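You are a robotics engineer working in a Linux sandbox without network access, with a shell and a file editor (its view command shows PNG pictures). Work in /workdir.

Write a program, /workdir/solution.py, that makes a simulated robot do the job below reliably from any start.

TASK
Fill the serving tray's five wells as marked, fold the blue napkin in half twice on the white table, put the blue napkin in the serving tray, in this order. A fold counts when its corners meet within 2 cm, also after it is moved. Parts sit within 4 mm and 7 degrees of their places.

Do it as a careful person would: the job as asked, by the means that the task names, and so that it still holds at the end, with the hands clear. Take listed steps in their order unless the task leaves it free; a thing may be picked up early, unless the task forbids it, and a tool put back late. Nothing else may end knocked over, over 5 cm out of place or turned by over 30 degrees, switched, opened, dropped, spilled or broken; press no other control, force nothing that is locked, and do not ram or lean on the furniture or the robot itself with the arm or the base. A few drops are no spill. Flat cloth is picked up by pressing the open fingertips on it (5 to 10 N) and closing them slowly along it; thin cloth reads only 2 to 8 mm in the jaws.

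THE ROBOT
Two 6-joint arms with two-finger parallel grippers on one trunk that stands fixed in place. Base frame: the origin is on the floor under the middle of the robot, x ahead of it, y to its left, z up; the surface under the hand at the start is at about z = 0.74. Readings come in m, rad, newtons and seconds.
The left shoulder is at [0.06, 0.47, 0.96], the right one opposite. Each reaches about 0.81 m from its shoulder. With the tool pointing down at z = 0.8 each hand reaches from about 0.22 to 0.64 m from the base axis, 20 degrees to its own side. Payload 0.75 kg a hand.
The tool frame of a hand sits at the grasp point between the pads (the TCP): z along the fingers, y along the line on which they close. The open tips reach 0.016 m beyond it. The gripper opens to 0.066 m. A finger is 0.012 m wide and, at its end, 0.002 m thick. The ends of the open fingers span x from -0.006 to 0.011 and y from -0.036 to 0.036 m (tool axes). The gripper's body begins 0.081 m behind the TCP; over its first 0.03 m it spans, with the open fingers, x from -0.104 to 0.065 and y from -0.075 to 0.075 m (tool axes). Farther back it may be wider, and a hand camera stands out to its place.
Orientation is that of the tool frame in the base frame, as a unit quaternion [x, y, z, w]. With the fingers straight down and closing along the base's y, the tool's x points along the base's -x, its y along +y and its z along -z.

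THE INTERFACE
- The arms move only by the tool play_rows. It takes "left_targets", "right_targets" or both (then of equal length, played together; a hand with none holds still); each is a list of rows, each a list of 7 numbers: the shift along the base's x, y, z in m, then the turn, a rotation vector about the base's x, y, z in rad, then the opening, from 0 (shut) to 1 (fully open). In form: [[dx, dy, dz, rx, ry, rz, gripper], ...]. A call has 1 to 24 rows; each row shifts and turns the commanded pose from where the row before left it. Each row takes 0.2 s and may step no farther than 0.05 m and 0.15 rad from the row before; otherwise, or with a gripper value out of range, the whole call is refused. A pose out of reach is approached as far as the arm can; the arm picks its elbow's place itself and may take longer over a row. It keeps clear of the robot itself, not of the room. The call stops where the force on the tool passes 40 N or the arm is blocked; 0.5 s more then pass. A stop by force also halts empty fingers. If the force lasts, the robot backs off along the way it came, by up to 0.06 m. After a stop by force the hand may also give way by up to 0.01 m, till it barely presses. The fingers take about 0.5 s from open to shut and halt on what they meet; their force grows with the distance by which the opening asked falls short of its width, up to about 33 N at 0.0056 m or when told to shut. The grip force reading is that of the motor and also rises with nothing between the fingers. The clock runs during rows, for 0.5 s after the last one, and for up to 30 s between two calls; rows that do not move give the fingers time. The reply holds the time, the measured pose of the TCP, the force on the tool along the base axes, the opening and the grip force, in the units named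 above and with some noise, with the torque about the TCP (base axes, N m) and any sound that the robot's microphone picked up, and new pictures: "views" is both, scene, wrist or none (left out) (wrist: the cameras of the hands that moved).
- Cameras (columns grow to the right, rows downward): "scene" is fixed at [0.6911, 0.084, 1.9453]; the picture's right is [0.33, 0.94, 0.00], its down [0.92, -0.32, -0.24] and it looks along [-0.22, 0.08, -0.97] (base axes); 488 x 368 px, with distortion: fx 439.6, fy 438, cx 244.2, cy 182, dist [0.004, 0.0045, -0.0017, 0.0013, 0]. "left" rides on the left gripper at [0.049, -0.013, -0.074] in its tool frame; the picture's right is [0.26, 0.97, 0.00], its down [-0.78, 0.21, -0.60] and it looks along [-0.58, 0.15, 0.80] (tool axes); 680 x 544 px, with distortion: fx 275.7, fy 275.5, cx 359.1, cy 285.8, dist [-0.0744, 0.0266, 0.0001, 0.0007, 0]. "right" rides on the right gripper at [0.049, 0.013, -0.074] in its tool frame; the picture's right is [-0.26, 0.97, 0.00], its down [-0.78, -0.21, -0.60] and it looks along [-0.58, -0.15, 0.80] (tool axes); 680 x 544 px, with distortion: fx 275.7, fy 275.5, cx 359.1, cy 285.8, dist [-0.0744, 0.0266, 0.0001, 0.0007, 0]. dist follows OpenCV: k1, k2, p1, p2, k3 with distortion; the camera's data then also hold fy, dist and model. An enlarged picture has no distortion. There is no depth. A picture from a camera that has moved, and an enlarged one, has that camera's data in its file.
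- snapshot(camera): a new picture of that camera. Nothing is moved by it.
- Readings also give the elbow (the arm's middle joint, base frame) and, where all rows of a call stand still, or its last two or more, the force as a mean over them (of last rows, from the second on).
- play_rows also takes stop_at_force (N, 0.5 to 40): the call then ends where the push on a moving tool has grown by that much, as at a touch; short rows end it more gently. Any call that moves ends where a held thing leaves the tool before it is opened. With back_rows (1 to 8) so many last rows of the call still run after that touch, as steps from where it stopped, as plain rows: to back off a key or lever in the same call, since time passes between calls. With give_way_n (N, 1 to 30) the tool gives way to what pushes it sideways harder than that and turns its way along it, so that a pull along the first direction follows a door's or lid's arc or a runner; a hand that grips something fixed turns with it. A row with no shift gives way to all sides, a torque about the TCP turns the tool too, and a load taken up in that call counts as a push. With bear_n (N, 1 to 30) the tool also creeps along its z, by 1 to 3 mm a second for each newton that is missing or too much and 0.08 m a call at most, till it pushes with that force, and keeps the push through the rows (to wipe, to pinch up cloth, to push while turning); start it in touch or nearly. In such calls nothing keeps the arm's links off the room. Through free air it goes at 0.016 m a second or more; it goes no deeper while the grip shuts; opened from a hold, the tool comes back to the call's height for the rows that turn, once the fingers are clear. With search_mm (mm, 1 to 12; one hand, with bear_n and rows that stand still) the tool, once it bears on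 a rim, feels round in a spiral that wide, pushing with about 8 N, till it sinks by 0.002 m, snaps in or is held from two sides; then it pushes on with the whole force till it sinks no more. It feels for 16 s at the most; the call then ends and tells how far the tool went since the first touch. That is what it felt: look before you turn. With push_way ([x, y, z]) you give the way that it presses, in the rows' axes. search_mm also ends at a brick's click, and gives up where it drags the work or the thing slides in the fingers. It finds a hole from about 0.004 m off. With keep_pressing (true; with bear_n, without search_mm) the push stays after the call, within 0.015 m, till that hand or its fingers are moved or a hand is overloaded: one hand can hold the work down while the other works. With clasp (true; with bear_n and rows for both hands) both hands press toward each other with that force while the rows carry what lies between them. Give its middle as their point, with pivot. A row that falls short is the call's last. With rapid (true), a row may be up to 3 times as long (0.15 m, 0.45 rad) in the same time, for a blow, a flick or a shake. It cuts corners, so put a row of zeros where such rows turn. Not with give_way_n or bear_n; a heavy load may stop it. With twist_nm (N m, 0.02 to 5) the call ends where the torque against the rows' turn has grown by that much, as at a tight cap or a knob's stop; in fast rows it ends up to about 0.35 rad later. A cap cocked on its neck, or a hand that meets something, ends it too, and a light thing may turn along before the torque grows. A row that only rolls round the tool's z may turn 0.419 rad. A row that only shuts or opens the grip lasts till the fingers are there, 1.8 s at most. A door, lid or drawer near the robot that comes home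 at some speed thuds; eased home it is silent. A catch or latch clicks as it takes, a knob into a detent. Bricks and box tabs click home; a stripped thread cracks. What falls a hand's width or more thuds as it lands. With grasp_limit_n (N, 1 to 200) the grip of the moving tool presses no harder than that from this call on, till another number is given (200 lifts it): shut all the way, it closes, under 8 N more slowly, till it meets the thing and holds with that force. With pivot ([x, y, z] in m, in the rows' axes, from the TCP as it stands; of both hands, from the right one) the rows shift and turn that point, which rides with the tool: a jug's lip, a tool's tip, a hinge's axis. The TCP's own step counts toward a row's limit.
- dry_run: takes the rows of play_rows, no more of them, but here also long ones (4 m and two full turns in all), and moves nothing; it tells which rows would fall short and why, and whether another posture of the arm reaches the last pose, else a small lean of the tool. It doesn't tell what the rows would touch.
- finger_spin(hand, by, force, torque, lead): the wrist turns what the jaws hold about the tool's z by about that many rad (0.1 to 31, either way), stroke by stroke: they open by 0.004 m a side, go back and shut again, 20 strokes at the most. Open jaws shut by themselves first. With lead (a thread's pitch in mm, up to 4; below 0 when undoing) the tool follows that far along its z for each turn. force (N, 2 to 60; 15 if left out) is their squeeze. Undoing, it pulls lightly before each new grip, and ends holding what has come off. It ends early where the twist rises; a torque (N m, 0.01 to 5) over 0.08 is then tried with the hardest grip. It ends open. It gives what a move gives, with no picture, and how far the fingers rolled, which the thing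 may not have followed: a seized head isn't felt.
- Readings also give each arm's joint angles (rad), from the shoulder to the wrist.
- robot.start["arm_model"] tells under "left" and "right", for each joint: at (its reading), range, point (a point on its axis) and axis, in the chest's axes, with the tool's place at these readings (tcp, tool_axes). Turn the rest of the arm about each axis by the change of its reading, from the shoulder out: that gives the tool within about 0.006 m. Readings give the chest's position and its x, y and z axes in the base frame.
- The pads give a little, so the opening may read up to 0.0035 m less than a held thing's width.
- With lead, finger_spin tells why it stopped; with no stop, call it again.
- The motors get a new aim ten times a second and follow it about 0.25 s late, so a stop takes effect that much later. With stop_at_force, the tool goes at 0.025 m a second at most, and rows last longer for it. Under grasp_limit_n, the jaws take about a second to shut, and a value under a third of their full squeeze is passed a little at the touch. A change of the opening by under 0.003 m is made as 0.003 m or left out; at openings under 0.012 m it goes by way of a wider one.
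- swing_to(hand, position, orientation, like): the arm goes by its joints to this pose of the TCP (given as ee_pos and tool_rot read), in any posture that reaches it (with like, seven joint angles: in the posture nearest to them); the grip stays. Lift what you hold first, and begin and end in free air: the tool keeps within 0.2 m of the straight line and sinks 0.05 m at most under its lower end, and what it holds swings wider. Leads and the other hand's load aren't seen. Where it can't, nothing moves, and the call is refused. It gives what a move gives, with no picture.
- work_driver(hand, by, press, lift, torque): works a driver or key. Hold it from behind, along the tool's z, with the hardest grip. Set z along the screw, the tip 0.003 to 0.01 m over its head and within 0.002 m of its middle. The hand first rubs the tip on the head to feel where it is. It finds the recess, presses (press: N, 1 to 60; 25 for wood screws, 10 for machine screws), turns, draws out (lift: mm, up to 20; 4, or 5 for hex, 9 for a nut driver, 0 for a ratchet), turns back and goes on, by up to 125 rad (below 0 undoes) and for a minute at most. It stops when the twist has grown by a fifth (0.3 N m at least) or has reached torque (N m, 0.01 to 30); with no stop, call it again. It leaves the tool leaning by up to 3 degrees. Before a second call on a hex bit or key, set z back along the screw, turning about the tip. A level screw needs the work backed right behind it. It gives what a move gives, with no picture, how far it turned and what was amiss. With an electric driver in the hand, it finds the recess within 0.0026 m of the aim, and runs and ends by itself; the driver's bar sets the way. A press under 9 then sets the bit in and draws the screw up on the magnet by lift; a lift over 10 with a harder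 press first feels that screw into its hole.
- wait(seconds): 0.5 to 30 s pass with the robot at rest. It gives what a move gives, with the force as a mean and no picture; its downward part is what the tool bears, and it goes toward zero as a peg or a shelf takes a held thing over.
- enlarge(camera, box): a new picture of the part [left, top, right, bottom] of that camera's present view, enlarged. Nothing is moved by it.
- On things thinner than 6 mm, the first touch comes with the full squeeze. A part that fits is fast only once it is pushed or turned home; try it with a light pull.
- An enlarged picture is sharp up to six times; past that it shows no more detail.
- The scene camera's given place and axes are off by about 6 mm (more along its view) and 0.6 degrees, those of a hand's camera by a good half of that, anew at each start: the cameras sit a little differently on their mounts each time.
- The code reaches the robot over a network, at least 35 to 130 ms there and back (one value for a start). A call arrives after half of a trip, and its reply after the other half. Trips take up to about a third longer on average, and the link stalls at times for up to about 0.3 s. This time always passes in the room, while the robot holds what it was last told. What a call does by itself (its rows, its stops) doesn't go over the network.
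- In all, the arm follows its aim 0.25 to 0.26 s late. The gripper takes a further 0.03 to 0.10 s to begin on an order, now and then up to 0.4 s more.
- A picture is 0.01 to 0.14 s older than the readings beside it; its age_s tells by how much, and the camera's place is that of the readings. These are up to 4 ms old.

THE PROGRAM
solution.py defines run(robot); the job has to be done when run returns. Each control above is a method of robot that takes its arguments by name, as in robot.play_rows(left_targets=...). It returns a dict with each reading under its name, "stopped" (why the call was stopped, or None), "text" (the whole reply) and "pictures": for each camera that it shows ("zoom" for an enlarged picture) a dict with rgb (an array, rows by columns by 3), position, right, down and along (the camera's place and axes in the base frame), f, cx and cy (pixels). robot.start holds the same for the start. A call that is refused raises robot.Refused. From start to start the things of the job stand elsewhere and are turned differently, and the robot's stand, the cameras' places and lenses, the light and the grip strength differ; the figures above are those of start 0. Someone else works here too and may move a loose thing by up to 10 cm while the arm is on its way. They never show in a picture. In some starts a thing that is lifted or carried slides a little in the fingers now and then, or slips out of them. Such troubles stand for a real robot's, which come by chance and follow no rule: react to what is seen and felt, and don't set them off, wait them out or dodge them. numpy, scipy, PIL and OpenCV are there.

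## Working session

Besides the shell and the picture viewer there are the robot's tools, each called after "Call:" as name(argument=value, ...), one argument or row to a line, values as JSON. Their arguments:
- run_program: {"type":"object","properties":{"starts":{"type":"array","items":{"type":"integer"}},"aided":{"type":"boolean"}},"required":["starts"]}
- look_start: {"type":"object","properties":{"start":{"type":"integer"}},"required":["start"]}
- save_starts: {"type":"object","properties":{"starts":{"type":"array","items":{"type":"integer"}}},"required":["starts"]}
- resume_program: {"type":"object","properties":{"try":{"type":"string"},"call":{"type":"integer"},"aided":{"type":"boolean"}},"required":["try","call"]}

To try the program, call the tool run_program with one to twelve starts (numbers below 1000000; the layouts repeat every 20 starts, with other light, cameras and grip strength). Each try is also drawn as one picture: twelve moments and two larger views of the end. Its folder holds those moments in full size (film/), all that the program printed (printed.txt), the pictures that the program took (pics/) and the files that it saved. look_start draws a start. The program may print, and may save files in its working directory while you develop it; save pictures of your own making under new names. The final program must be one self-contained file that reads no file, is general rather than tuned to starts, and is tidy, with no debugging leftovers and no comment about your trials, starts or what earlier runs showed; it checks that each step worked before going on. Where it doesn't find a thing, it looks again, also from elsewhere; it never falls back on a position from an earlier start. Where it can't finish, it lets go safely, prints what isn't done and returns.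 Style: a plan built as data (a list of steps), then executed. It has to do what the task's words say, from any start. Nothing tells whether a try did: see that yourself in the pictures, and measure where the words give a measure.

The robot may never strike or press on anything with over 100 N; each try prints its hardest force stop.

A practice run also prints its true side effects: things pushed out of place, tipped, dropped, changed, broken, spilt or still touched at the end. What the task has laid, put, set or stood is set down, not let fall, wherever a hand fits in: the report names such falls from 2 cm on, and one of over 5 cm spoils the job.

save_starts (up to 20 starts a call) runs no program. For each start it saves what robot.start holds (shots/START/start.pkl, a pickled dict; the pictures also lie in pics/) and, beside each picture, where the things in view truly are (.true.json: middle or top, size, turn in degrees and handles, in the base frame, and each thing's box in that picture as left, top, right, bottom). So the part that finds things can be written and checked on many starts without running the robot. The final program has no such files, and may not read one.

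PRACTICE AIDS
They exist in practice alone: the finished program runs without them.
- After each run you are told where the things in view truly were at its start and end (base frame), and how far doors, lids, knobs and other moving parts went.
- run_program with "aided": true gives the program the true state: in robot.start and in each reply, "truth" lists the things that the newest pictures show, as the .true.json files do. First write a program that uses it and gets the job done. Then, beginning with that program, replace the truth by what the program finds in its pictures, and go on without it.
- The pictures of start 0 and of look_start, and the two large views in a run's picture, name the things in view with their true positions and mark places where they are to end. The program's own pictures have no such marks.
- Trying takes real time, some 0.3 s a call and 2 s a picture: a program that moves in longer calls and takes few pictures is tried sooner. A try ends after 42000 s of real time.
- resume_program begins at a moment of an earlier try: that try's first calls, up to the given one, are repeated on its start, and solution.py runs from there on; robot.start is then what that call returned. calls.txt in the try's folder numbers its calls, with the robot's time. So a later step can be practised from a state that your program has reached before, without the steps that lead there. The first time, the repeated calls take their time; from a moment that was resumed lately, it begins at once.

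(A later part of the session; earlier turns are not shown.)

View /workdir/dev/t.png

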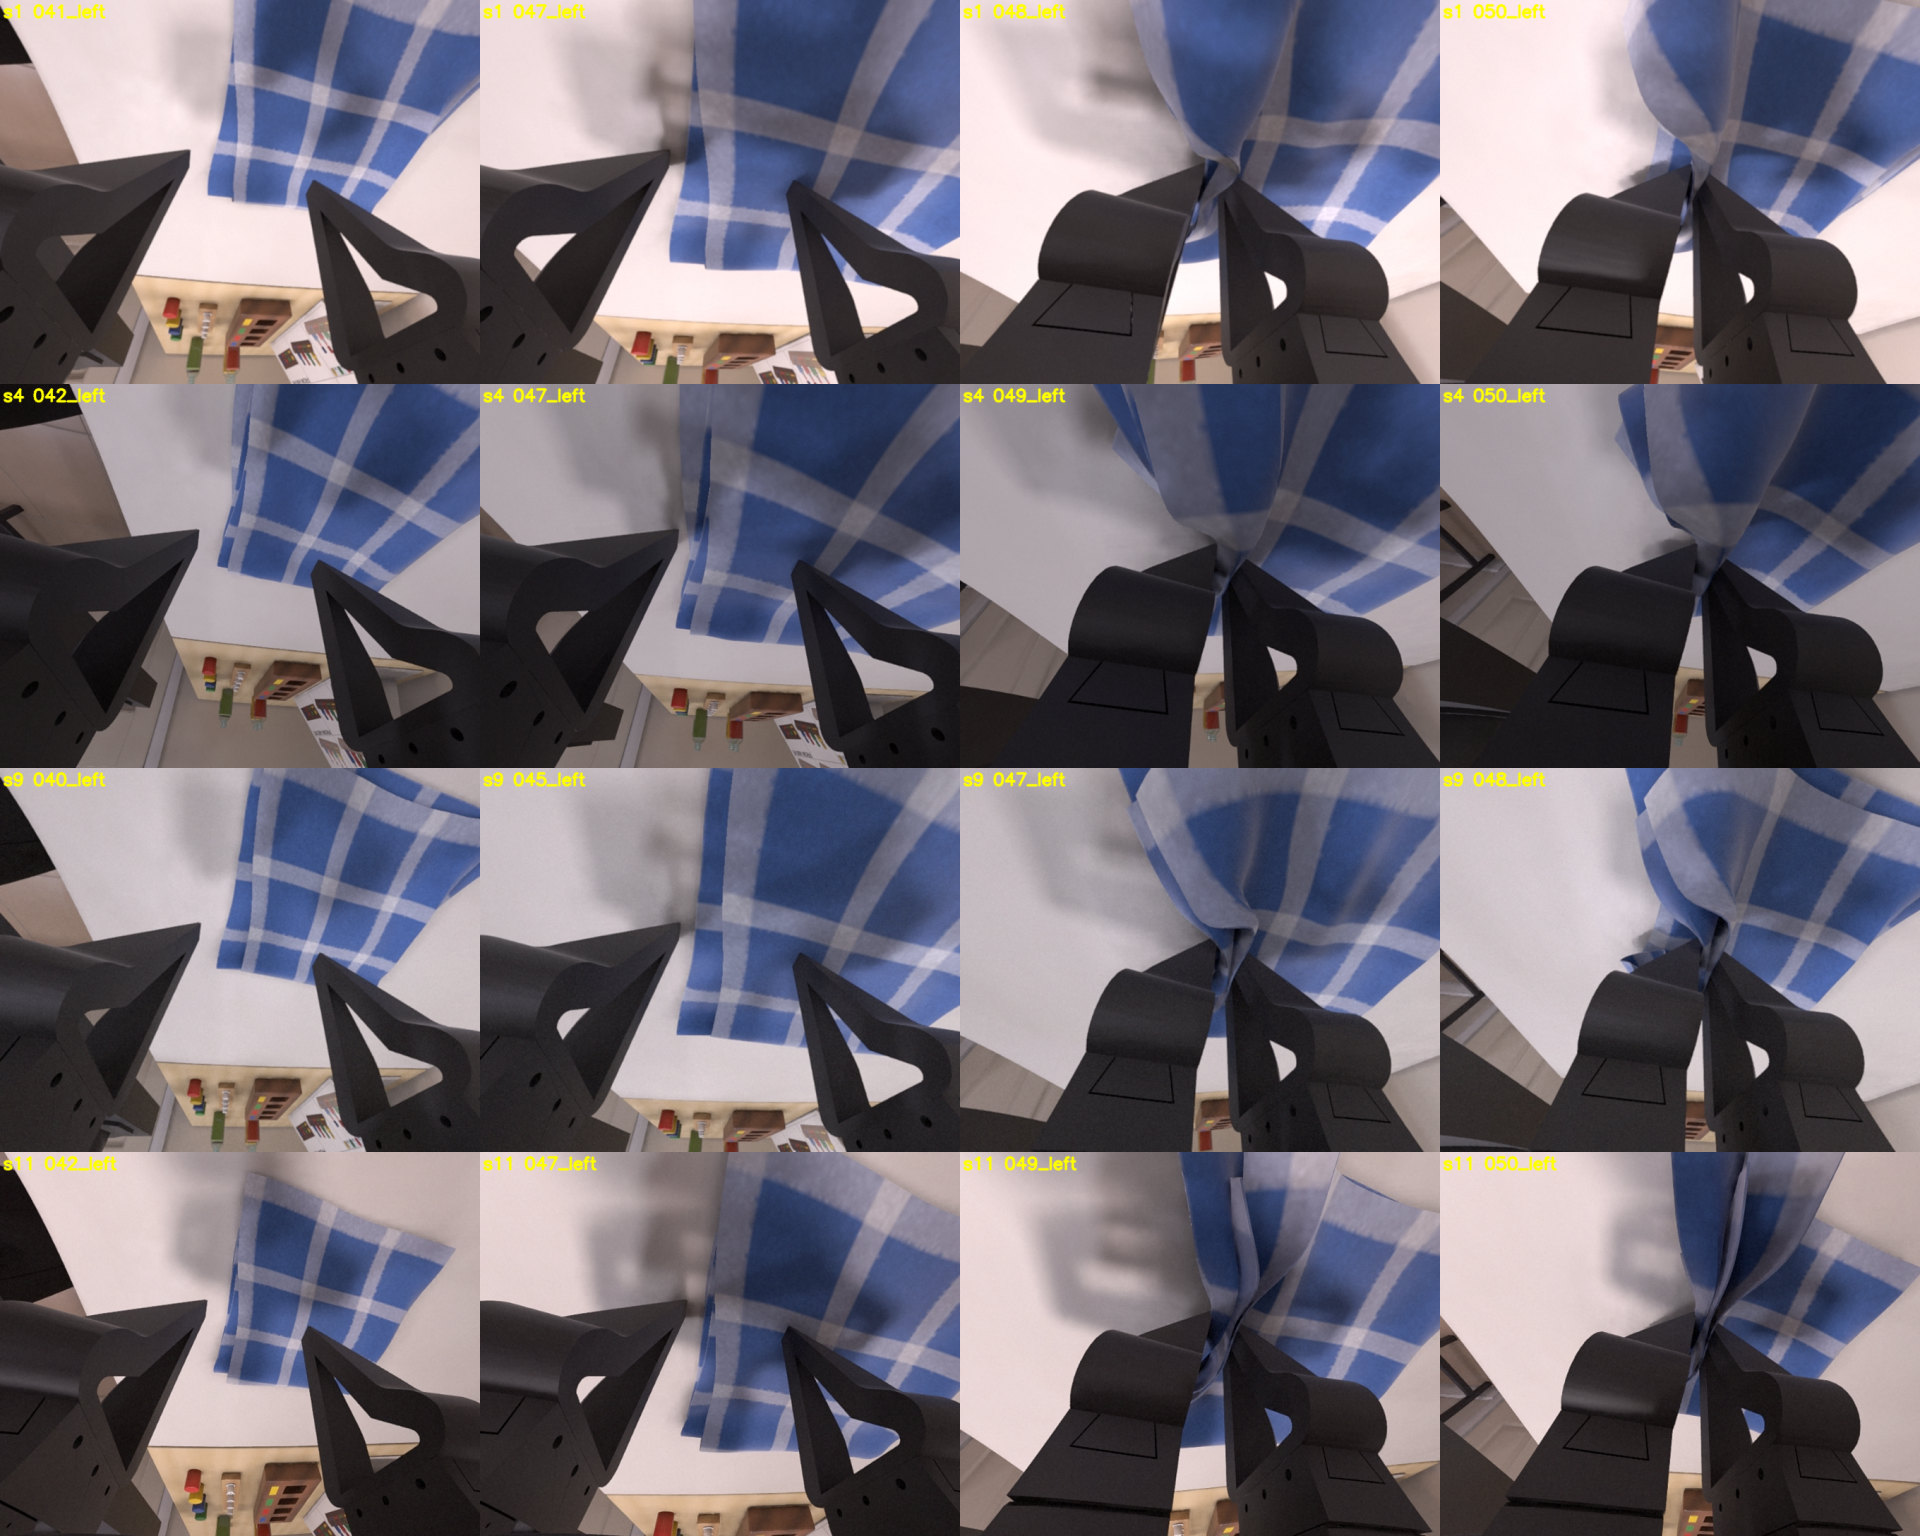

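```bash
cd /workdir && ls && wc -l src/*.py dev/*.py && cat dev/base.py
```

```text
__pycache__
dev
pics
runs
shots
solution.py
src
start0
   248 src/a_geom.py
   331 src/b_arm.py
   139 src/c_cloth_see.py
    35 src/z_dev.py
   109 dev/base.py
     9 dev/col.py
    22 dev/e.py
    50 dev/e1.py
    95 dev/e2.py
   117 dev/e3.py
    19 dev/e3a.py
    20 dev/e3b.py
    35 dev/e4.py
    22 dev/e5.py
   106 dev/e6.py
   117 dev/e7.py
    65 dev/e8.py
    67 dev/e9.py
    25 dev/errm.py
    28 dev/fing.py
    70 dev/fing2.py
    21 dev/fric.py
    23 dev/lag.py
    76 dev/lib0.py
    12 dev/mont.py
    35 dev/nip.py
     8 dev/offl.py
    90 dev/old_cloth_see.py
    16 dev/pic.py
    16 dev/rec.py
    13 dev/recpic.py
    12 dev/sum.py
    29 dev/t1.py
    12 dev/t10.py
    19 dev/t2.py
    10 dev/t3.py
     9 dev/t4.py
    26 dev/t5.py
    14 dev/t6.py
    19 dev/t7.py
    16 dev/t8.py
    16 dev/t9.py
    14 dev/tile.py
    77 dev/traym.py
    35 dev/util.py
  2347 total


PARK = {"left": pose([0.24, 0.56, 1.0], pointing_down(0.0)), "right": pose([0.24, -0.50, 1.0], pointing_down(0.0))}
DOWN = [0, 0, -1]
def table_points(low=(0.24, -0.34), high=(0.72, 0.24)):
    return grid([low[0], high[0]], [low[1], high[1]], [TABLE_Z])
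def park(body, arms, yaw=0.0):
    body.move({a: [a.leaning(raised(a.tool @ pose([0, 0, -0.03]), max(0, 0.90 - a.tool[2, 3])), spare=0.015), pose(PARK[a.name][:3, 3], pointing_down(yaw * (1 if a.name == "right" else -1)))] for a in arms}, step=0.049)
def look(body, tag, height=CLOTH_Z, points=None):
    c = Cloth(body.scene_view(table_points() if points is None else points), height); nap(tag)
    f, sides = c.box(); note("seen", 1e3 * f[:2, 3], np.degrees(heading(f[:3, 0])).round(1), 1e3 * sides, round(c.share, 3), len(c.squares)); return c
class Grip:
    def __init__(s, tool, opening, inward=None, sweep=0.0, tilt=(0, 0), hover=0.012):
        s.tool, s.opening, s.inward, s.sweep, s.tilt, s.hover = tool, opening, np.zeros(3) if inward is None else inward, sweep, np.radians(tilt), hover
    def at(s, share):
        """pose when the fingers have come this share of their way"""
        angle = s.tilt[0] + share * (s.tilt[1] - s.tilt[0])
        return nudged(s.tool, np.r_[s.inward * s.sweep * share * s.opening / 2, angle * np.cross(s.inward, UP)], apply(s.tool, TIP))
def pinch(body, cloth, grips, force, tilt=0.9, via=None, lift=0.04, rows=11):
    body.move({a: (via or {}).get(a, []) + [a.leaning(raised(g.at(0), 0.08), g.tool[:3, 1], 0.004)] for a, g in grips.items()}, {a: g.opening for a, g in grips.items()}, rest=1, views="wrist")
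    for a in grips: a.take_bearings(body.hand_view(a), lambda eye: cloth.edges)
    goals = {}
    for a, g in grips.items():
        t = g.at(0); out = level(a.bearing(t[:3, 3]))
        goals[a] = nudged(t, np.r_[UP * g.hover - (0.0015 + 0.00045 * force) * out, np.radians(tilt) * np.cross(UP, out)], apply(t, TIP))
    body.settle(goals, within=(0.0015, 0.006), tries=3)
    body.grip({a: g.opening for a, g in grips.items()}, rows=10, bear_n=force, push_way=DOWN, views="wrist")
    for a, g in grips.items():
        t = g.at(0); e = gap(t, a.tool); note("pressed", a.name, 1e3 * e[:3], np.degrees(e[3:]))
    ways, widths = {}, {}
    for a, g in grips.items():
        widths[a] = list(np.linspace(g.opening, 0.013, rows + 1)[1:]) + [0.0] * 4
        ways[a] = [nudged(a.aim, gap(g.at(0), g.at(1 - w / g.opening))) @ pose([0.001 * ((i + 1) % 2), 0, 0]) for i, w in enumerate(widths[a])]
    body.play(ways, widths, bear_n=force, push_way=DOWN, views="wrist")
    for a, g in grips.items():
        e = gap(g.at(1), a.tool); note("closed", a.name, 1e3 * e[:3], np.degrees(e[3:]), "WIDTH", round(a.width * 1e3, 1))
    nap("closed")
    body.move({a: raised(a.tool, lift) for a in grips}, step=0.02, rest=1, views="wrist")
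    for a in grips: a.aim = a.reading
    return all(a.width > 0.0012 for a in grips)
def carry(body, spots, origin, end, length, roll, extra=0.03, over=0.0, ratio=1.18, release=0.02, taut=0.0, hook=None, rolling=False, ridge=0.022):
    rel = {a: inverse(origin) @ t for a, t in spots.items()}
    rel = {a: pose(t[:3, 3] + [0, np.sign(t[1, 3]) * taut / 2, 0], t) for a, t in rel.items()}
    def at(frame): return {a: a.leaning(frame @ rel[a], frame[:3, 1] if rolling else None, spare=0.012) for a in spots}
    def go(frames, step, **k):
        poses = [at(f) for f in frames]; body.move({a: [p[a] for p in poses] for a in spots}, step=step, **k)
    def back(d, h, r=0.0): return end @ pose([-d, 0, h], turn([0, r, 0]))
    run = ratio * length + extra; high = length + 0.02 + over
    top = raised(pose(origin[:3, 3] + [-0.02, 0, 0], origin), high); start = back(run, high, roll / 2)
    go([between(origin, top, 0.5), top] + [between(top, start, k / 4) for k in range(1, 5)], 0.025, rest=2, views="both"); nap("hanging")
    if hook: hook()
    down = [back(run, length + 0.02, roll / 2)] * (over > 0)
    go(down + [back((run + extra) / 2, length / 2 + 0.017, roll * 0.75), back(extra, 0.014, roll), back(0, 0.004, roll)], 0.018, rest=1)
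    for a in spots: a.aim = a.reading
    go([back(0, 0.012, roll)], 0.02, rest=1, views="both"); nap("laid")
    for a in spots: a.aim = a.reading
    body.grip({a: release for a in spots})
    go([back(-ridge, 0.018, roll / 2), back(-ridge - 0.008, 0.05), back(-0.02, 0.1)], 0.015, views="wrist")
def run(robot):
    try: trial(robot)
    except Trouble as t: say("TROUBLE", t)
def corners(): return np.array(TRUTH["blue napkin"]["own_corners"]) * 1e3
def worst(tag):
    if not TRUTH: return 0
    c = corners(); w = np.linalg.norm(c[:, None] - c, axis=2).max(); say("WORST", tag, round(w), (c - c.mean(0)).round().astype(int)[:, :2].tolist()); return w
def fold1(body, end, opening=0.047, taut=0.0, yaw1=0.0, away=False, extra=0.03, twist=0.0, bias=0.0):
    L, R = body.left, body.right
    park(body, (L, R), 0.8); c = look(body, "start"); w = Weave(c); map_truth(c)
    pts = {a: apply(w.frame, w.at(bias + side * twist, side * (HALF_SIDE - 0.018))) for a, side in ((L, 1), (R, -1))}
    across = heading(pts[R] - pts[L]); spots = {}
    for a, yaw in ((L, across), (R, across + np.pi)):
        t = tip_at(pts[a], pointing_down(yaw)); spots[a] = a.leaning(t, t[:3, 1], 0.012)
    if not pinch(body, c, {a: Grip(t, opening) for a, t in spots.items()}, 4): raise Trouble("FAILED pinch 1")
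    carry(body, spots, flat((pts[L] + pts[R]) / 2, across - np.pi / 2 + np.pi * away), flat(np.add(end, (L.shift + R.shift)[:2] / 2), np.pi + yaw1 + np.pi * away), 0.181 - opening / 2, np.radians(15), taut=taut, extra=extra)
    return w

SEEN = [np.eye(3)[:2]]
def corner_of(outline, frame, signs, reach=0.035):
    local = apply(inverse(frame), outline)[:, :2] * signs
    near = local[np.linalg.norm(local - local[local.sum(1).argmax()], axis=1) < reach]
    return apply(frame, np.r_[near.max(0) * signs, 0])
def map_truth(c):
    if not TRUTH: return
    f = c.box()[0]; seen = np.array([corner_of(c.outline, f, np.array(s), 0.01)[:2] for s in ((-1, 1), (-1, -1), (1, -1), (1, 1))])
    SEEN[0] = cv2.estimateAffinePartial2D(corners()[:, :2] / 1e3, seen, method=cv2.LMEDS)[0]
    note("truth map residual", 1e3 * (seen_corners()[:, :2] - seen).ravel())
def seen_corners():
    c = corners() / 1e3; return np.c_[np.c_[c[:, :2], np.ones(4)] @ SEEN[0].T, c[:, 2]]
HAND_BOXES = np.array([[[-0.026, -0.076, -0.098], [0.026, 0.076, -0.068]], [[-0.106, -0.023, -0.135], [-0.03, 0.023, -0.092]], [[0.02, -0.03, -0.088], [0.066, 0.03, -0.062]],
                       [[-0.03, -0.03, -0.23], [0.03, 0.03, -0.098]], [[-0.027, -0.06, -0.068], [0.027, 0.06, -0.04]]])
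HAND_POINTS = np.concatenate([grid(*np.linspace(low, high, 5).T) for low, high in HAND_BOXES])
def clearance(one, other):
    p = apply(inverse(one) @ other, HAND_POINTS)[:, None]
    return np.linalg.norm(np.maximum(np.maximum(HAND_BOXES[:, 0] - p, p - HAND_BOXES[:, 1]), 0), axis=2).min()
def keep(name, view):
    pickle.dump({k: (v.astype(np.uint8) if k == "rgb" else v) for k, v in view.__dict__.items() if k != "_blurred"}, open(f"{name}.pkl", "wb"))
def caught(grip_arm, which):
    tip = apply(grip_arm.tool, TIP); c = seen_corners()[which]
    note("corners from the tip", (1e3 * (c - tip)).round().astype(int).tolist(), "width", round(1e3 * grip_arm.width, 1))
    return bool((c[:, 2] > tip[2] - 0.028).all() and (np.linalg.norm(c - tip, axis=1) < 0.05).all())
def approach(body, nears, goals):
    """comes to the goals without turning back, making up for the lag seen on the way"""
    body.move(nears, step=0.02, rest=1)
    ways = {}
    for a, goal in goals.items():
        lag = gap(a.reading, a.aim); note("lag", a.name, 1e3 * lag[:3], np.degrees(lag[3:]))
        ways[a] = straight(a.aim, nudged(a.reading_for(goal), lag), 0.012); ways[a] += ways[a][-1:]
    body.play(ways, views="wrist")
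    for a, goal in goals.items(): e = gap(goal, a.tool); note("arrived", a.name, 1e3 * e[:3], np.degrees(e[3:]))
```

```bash
cd /workdir && cat src/b_arm.py
```

```text
# ---------------------------------------------------------------- the arms

FULL_OPENING = 0.066
TIP = np.array([0.0035, 0.0, 0.016])
FINGER_OUTLINE = np.array([[0.01593, 0.01748, -0.02], [0.00856, 0.0005, 0.01757],
                           [-0.00134, 0.00007, 0.01647], [-0.02433, 0.00638, -0.048]])
FINGER_LOOK = (1.0, 0.9, 0.9, 0.0)
MOVING_JOINTS = [0, 1, 3, 4, 5, 6]
LONGEST_SPAN = 0.586


class Trouble(Exception):
    """A step did not work out."""


def finger_outlines(width):
    return [(FINGER_OUTLINE + [0, width / 2, 0]) * [1, side, 1] for side in (-1, 1)]


def finger_edges(width):
    edges = Edges()
    for outline in finger_outlines(width):
        for index, count in enumerate((14, 5, 20)):
            ends = outline[index:index + 2]
            edges += Edges.line(*(ends if outline[0, 1] > 0 else ends[::-1]), FINGER_LOOK, count)
    return edges


class Arm:
    """One arm: its kinematics, and what the pictures have shown of how its tool truly lies.

    The error of the readings is put down to offsets of the six joints, of the tool on the wrist, and of the whole arm
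    in the scene camera's frame. Each fitted hand picture refines these offsets.
    """

    SPREAD = np.r_[0.012, 0.012, 0.015, 0.03, 0.025, 0.04, [0.001] * 3, 0.004, 0.004, 0.01, 0.015, 0.015, 0.002, 0.012]
    UNEXPLAINED = np.r_[[0.001] * 3, [0.003] * 3]

    def __init__(self, name, start):
        self.name = name
        model = start["arm_model"][name]
        chest = pose(start["chest position"], np.array(start["chest axes"]).T)
        self.joint_points = apply(chest, np.array(model["point"])[MOVING_JOINTS])
        self.joint_axes = unit(np.array(model["axis"])[MOVING_JOINTS] @ chest[:3, :3].T)
        self.rest_angles = np.array(model["at"])[MOVING_JOINTS]
        self.limits = np.array(model["range"])[MOVING_JOINTS]
        self.rest_tool = chest @ pose(model["tcp"], Rotation.from_matrix(np.array(model["tool_axes"]).T).as_matrix())
        self.shoulder = self.joint_points[1]
        self.wrist = apply(inverse(self.rest_tool), self.joint_points[4])
        self.offsets = np.zeros(len(self.SPREAD))
        self.covariance = np.diag(self.SPREAD ** 2)
        self.extra = np.zeros(6)
        self.read(start)
        self.aim, self.opening = self.reading, min(self.width, FULL_OPENING)
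        self.mount = inverse(self.reading) @ View(start["pictures"][name]).camera
        self.mount_share = 0.5

    def read(self, reply):
        name = self.name
        self.reading = pose(reply[name + "_ee_pos"], Rotation.from_quat(reply[name + "_tool_rot"]).as_matrix())
        self.angles = np.array(reply[name + "_joint angles"])[MOVING_JOINTS]
        self.width = reply[name + "_width"]
        self.force = np.array(reply.get(name + "_mean force", reply[name + "_contact_force"]))
        self.torque = np.array(reply[name + "_wrist_torque"])

    def rows(self, plan):
        """The rows of play_rows for a list of readings with their openings; too long a step is made up later."""
        rows, aim = [], self.aim
        for reading, width in plan:
            step = gap(aim, reading)
            step /= max(1.0, np.linalg.norm(step[:3]) / 0.0495, np.linalg.norm(step[3:]) / 0.148)
            rows.append([*step.tolist(), float(np.clip(width / FULL_OPENING, 0, 1))])
            aim = nudged(aim, step)
        return rows

    def kinematics(self, angles):
        """The tool's pose at these joint angles, and how it moves with each of them."""
        frame, axes, points = np.eye(4), [], []
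        for axis, point, change in zip(self.joint_axes, self.joint_points, angles - self.rest_angles):
            axes.append(frame[:3, :3] @ axis)
            points.append(apply(frame, point))
            rotation = cv2.Rodrigues(axis * change)[0]
            frame = frame @ pose(point - rotation @ point, rotation)
        tool = frame @ self.rest_tool
        return tool, np.r_[np.cross(axes, tool[:3, 3] - points).T, np.transpose(axes)]

    def angles_for(self, tool):
        """The joint angles that give this pose, with the elbow up and the wrist not flipped."""
        reach = apply(tool, self.wrist) - self.shoulder
        rest_reach = self.joint_points[4] - self.shoulder
        swing = wrap(heading(reach) - heading(rest_reach)) * self.joint_axes[0, 2]
        angles = np.r_[self.rest_angles[0] + swing, 0.3, 1.6, 0.0, 1.2, 0.0]
        angles[5] = turn_vector(tool[:3, :3] @ self.kinematics(angles)[0][:3, :3].T) @ self.kinematics(angles)[1][3:, 5]
        for _ in range(12):
            reached, slopes = self.kinematics(angles)
            step = np.linalg.solve(slopes.T @ slopes + 1e-5 * np.eye(6), slopes.T @ gap(reached, tool))
            angles = angles + step / max(1.0, 2.5 * abs(step).max())
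            if abs(step).max() < 1e-3:
                break
        return angles

    def span(self, tool):
        """How far the arm is stretched; a wrist below the shoulder counts for more, as the shoulder nears its stop."""
        reach = apply(tool, self.wrist) - self.shoulder - self.shift
        return np.linalg.norm(reach) + 0.28 * max(0.0, -reach[2])

    @property
    def shift(self):
        """Where the base's origin lies by the scene camera's reckoning."""
        return self.offsets[12:15]

    def bearing(self, point):
        return heading(point - self.shoulder)

    def reaches(self, tool, spare=0.0):
        if self.span(tool) > LONGEST_SPAN - spare:
            return False
        angles = self.angles_for(tool)
        return bool((angles > self.limits[:, 0] + 0.12).all() and (angles < self.limits[:, 1] - 0.12).all())

    def leaning(self, tool, axis=None, spare=0.0):
        """This pose, leant about the fingertips (and about the axis, if given) just enough to be in reach."""
        tip = apply(tool, TIP)
        axis = np.cross(UP, level(self.bearing(tip))) if axis is None else axis
        options = [nudged(tool, np.r_[0, 0, 0, axis * angle * way], tip)
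                   for angle in np.arange(0, 1.0, 0.01) for way in (1, -1)]
        fitting = [option for option in options if self.span(option) <= LONGEST_SPAN - spare]
        return fitting[0] if fitting else min(options, key=self.span)

    def effects(self, reading, angles):
        """How each of the offsets shifts and turns the tool."""
        axes = np.kron(np.eye(2), reading[:3, :3])
        about_up = np.r_[np.cross(UP, reading[:3, 3] - [0.5, 0.1, 0]), UP]
        return np.c_[self.kinematics(angles)[1], axes, np.eye(6)[:, :3], about_up]

    @property
    def tool(self):
        """Where the tool truly is."""
        return nudged(self.reading, self.effects(self.reading, self.angles) @ self.offsets + self.extra)

    def reading_for(self, tool):
        """The reading at which the tool truly has this pose."""
        error = self.effects(tool, self.angles_for(tool)) @ self.offsets + self.extra
        return nudged(tool, -error)

    def run_up(self, reading):
        """A pose just short of this one for every joint; coming from there, friction holds the arm back alike."""
        slopes = self.kinematics(self.angles_for(reading))[1]
        sideways = -np.sign(slopes[:3, 0] @ slopes[:3, 3])
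        return nudged(reading, -slopes @ np.radians([0.9, 2.2, -1.5, 2.0 * sideways, -2.2, 2.0]))

    def find_mount(self, view):
        """Finds where the hand camera sits on the tool from the outline of the fingers."""
        edges = finger_edges(self.width)
        across, along = np.arange(-0.010, 0.0101, 0.0014), np.arange(-0.018, 0.0181, 0.003)
        shifts = grid(across, across, along) @ self.mount[:3, :3].T
        rough = best_camera(view, edges, self.mount, np.zeros(3), np.c_[shifts, 0 * shifts], 4)
        spread = np.r_[[0.006] * 3, [0.005] * 3]
        fit = Fit(view, lambda x: edges, lambda x: nudged(self.mount, x * spread), gap(self.mount, rough) / spread)
        if fit.share > self.mount_share and fit.count > 40:
            self.mount, self.mount_share = nudged(self.mount, fit.x * spread), fit.share

    def view(self, picture):
        """A hand picture with the camera's true pose as far as known, and the fingers marked as hiding the rest."""
        view = View(picture)
        if self.mount_share < 0.75 and self.width > 0.06:
            self.find_mount(view)
        view.camera = self.tool @ self.mount
        for back, tip, far_tip, root in finger_outlines(self.width):
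            outline = np.r_[np.linspace(tip + 1.8 * (back - tip), tip, 8),
                            np.linspace(far_tip, far_tip + 1.3 * (root - far_tip), 8)]
            pixels = view.project(outline, self.mount)
            border = view.size[0] * (tip[1] > 0)
            rest = [[pixels[-1, 0], 2 * view.size[1]], [border, 2 * view.size[1]], [border, pixels[0, 1]]]
            cv2.fillPoly(view.hidden, [np.r_[pixels, rest].astype(np.int32)], 1)
        view.hidden = cv2.dilate(view.hidden, np.ones((5, 5)))
        return view

    def take_bearings(self, view, edges_from, least=50):
        """Refines the offsets from known edges in a hand picture; edges_from(eye) gives those seen from there."""
        effects = self.effects(self.reading, self.angles)
        root = np.linalg.cholesky(self.covariance)
        steps = np.c_[effects @ root, np.diag(self.UNEXPLAINED)]
        expected = effects @ self.offsets
        tool = nudged(self.reading, expected)
        camera, guess = tool @ self.mount, np.zeros(steps.shape[1])
        edges = edges_from(camera[:3, 3])
        doubt = np.linalg.norm(steps, axis=1)
        if doubt[3:].max() > 0.012 or doubt[:3].max() > 0.004:
            shifts, turns = np.arange(-0.036, 0.0361, 0.006), np.arange(-0.12, 0.121, 0.03)
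            rough = best_camera(view, edges, camera, tool[:3, 3], grid(shifts, shifts, [0], [0], [0], turns), 5)
            shifts, turns = np.array([-0.005, 0, 0.005]), np.arange(-0.03, 0.031, 0.015)
            rough = best_camera(view, edges, rough, tool[:3, 3], grid(shifts, shifts, shifts, turns, turns, turns), 3)
            guess = np.linalg.pinv(steps) @ gap(tool, rough @ inverse(self.mount))
        fit = Fit(view, lambda x: edges, lambda x: nudged(self.reading, expected + steps @ x) @ self.mount, guess)
        note("bearings", self.name, fit.count, round(fit.share, 2), round(np.linalg.norm(fit.x), 1), 1e3 * (steps @ fit.x))
        if fit.count < least or fit.share < 0.6 or np.linalg.norm(fit.x) > 6:
            return False
        size = len(self.offsets)
        self.offsets = self.offsets + root @ fit.x[:size]
        self.covariance = root @ fit.covariance[:size, :size] @ root.T + np.diag((0.01 * self.SPREAD) ** 2)
        self.extra = self.UNEXPLAINED * fit.x[size:]
        view.camera = self.tool @ self.mount
        return True


def between(start, end, share):
    return nudged(start, share * gap(start, end))


def straight(start, end, step):
    """Poses from after start up to end, no farther apart than step."""
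    way = gap(start, end)
    count = int(max(1, np.ceil(np.linalg.norm(way[:3]) / step), np.ceil(np.linalg.norm(way[3:]) / 0.14)))
    return [nudged(start, way * (index + 1) / count) for index in range(count)]


def raised(tool, height):
    return pose(tool[:3, 3] + UP * height, tool)


def tip_at(point, axes):
    """The tool pose that puts the middle between the fingertips at this point."""
    return pose(point - axes[:3, :3] @ TIP, axes)


class Body:
    """The robot: moves its arms to true poses and takes its pictures."""

    def __init__(self, robot):
        self.robot = robot
        self.arms = {name: Arm(name, robot.start) for name in HANDS}
        self.left, self.right = self.arms["left"], self.arms["right"]
        self.overview = View(robot.start["pictures"]["scene"])
        self.pictures = {}
        for arm in self.arms.values():
            arm.view(robot.start["pictures"][arm.name])

    def play(self, ways, openings=None, **options):
        """Plays a list of readings for each arm, a row each; returns why the arms stopped early, if they did.

        An arm's opening is one number, reached gradually, or a list with one for each row. Where an arm falls a
        little short of a row, the remaining rows are played all the same.
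        """
        count = max(len(way) for way in ways.values())
        plans = {}
        for arm, way in ways.items():
            opening = (openings or {}).get(arm, arm.opening)
            widths = opening if np.ndim(opening) else np.linspace(arm.opening, opening, count + 1)[1:]
            plans[arm] = list(zip(way + way[-1:] * (count - len(way)), widths))
        done = 0
        while done < count:
            last = min(done + 24, count)
            rows = {arm.name + "_targets": arm.rows(plan[done:last]) for arm, plan in plans.items()}
            reply = self.robot.play_rows(**rows, **{key: value for key, value in options.items()
                                                    if last == count or key != "views"})
            short = re.search(r"out of reach.*?row (\d+)", reply["text"])
            done = done + int(short.group(1)) if short else last
            self.pictures = reply["pictures"]
            for arm in self.arms.values():
                arm.read(reply)
            trace(self, reply, plans)
            for arm, plan in plans.items():
                arm.aim, arm.opening = plan[done - 1]
                lag = np.linalg.norm(gap(arm.reading, arm.aim)[:3])
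                if short and lag > 0.04:
                    arm.aim = arm.reading
                    raise Trouble("a pose is out of the arm's reach")
                if reply["stopped"] or lag > 0.025 or "bear_n" in options or f"{arm.name} hand out of" in reply["text"]:
                    arm.aim = arm.reading
            if reply["stopped"]:
                return reply["stopped"]
        return None

    def route(self, arm, tools, step):
        """Readings that lead through these true poses; a wide turn goes the way round that the wrist allows."""
        way = [arm.aim]
        for tool in tools:
            ends = way[-1], arm.reading_for(tool)
            if np.linalg.norm(gap(*ends)[3:]) > 0.5:
                halfway = arm.kinematics(np.mean([arm.angles_for(end) for end in ends], 0))[0]
                if np.linalg.norm(gap(halfway, between(*ends, 0.5))[3:]) > 1.2:
                    way += straight(way[-1], pose(between(*ends, 0.5)[:3, 3], halfway), step)
            way += straight(way[-1], ends[1], step)
        return way[1:]

    def move(self, goals, openings=None, step=0.045, rest=0, **options):
        """Moves each arm through its true pose or list of them; the arms start together."""
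        ways = {arm: self.route(arm, goal if isinstance(goal, list) else [goal], step) for arm, goal in goals.items()}
        return self.play({arm: way + way[-1:] * rest for arm, way in ways.items()}, openings, **options)

    def grip(self, openings, rows=1, **options):
        return self.play({arm: [arm.aim] * rows for arm in openings}, openings, **options)

    def settle(self, goals, via=None, openings=None, within=(0.0007, 0.006), tries=3, **options):
        """Brings the arms to their true poses despite the joints' friction, by way of the poses in via."""
        readings = {arm: arm.reading_for(goal) for arm, goal in goals.items()}
        for attempt in range(tries):
            ways = {}
            for arm, reading in readings.items():
                way = [arm.aim] + self.route(arm, (via or {}).get(arm, []) if attempt == 0 else [], 0.045)
                start = arm.run_up(reading)
                ways[arm] = way[1:] + straight(way[-1], start, 0.045) + [start, between(start, reading, 0.6), reading, reading]
            stopped = self.play(ways, openings, **(options if tries == 1 else {}))
            if stopped:
                raise Trouble(f"an arm was stopped on its way ({stopped})")
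            errors = {arm: gap(arm.reading, reading) for arm, reading in readings.items()}
            for arm in readings:
                note("settle", arm.name, 1e3 * errors[arm][:3], np.degrees(errors[arm][3:]))
                arm.aim = arm.reading
            readings = {arm: readings[arm] for arm, error in errors.items()
                        if np.linalg.norm(error[:3]) > within[0] or np.linalg.norm(error[3:]) > within[1]}
            if not readings:
                break

    def hand_view(self, arm):
        """What the hand camera shows now."""
        if arm.name not in self.pictures:
            self.pictures.update(self.robot.snapshot(camera=arm.name)["pictures"])
        return arm.view(self.pictures[arm.name])

    def scene_view(self, points=None):
        """A new picture from the scene camera, enlarged round the points if there are any."""
        if points is None:
            return View(self.robot.snapshot(camera="scene")["pictures"]["scene"])
        pixels = self.overview.project(points)
        low = np.clip(pixels.min(0), 0, self.overview.size - 20)
        high = np.clip(pixels.max(0), low + 20, self.overview.size)
        return View(self.robot.enlarge(camera="scene", box=[int(v) for v in (*low, *high)])["pictures"]["zoom"])
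```

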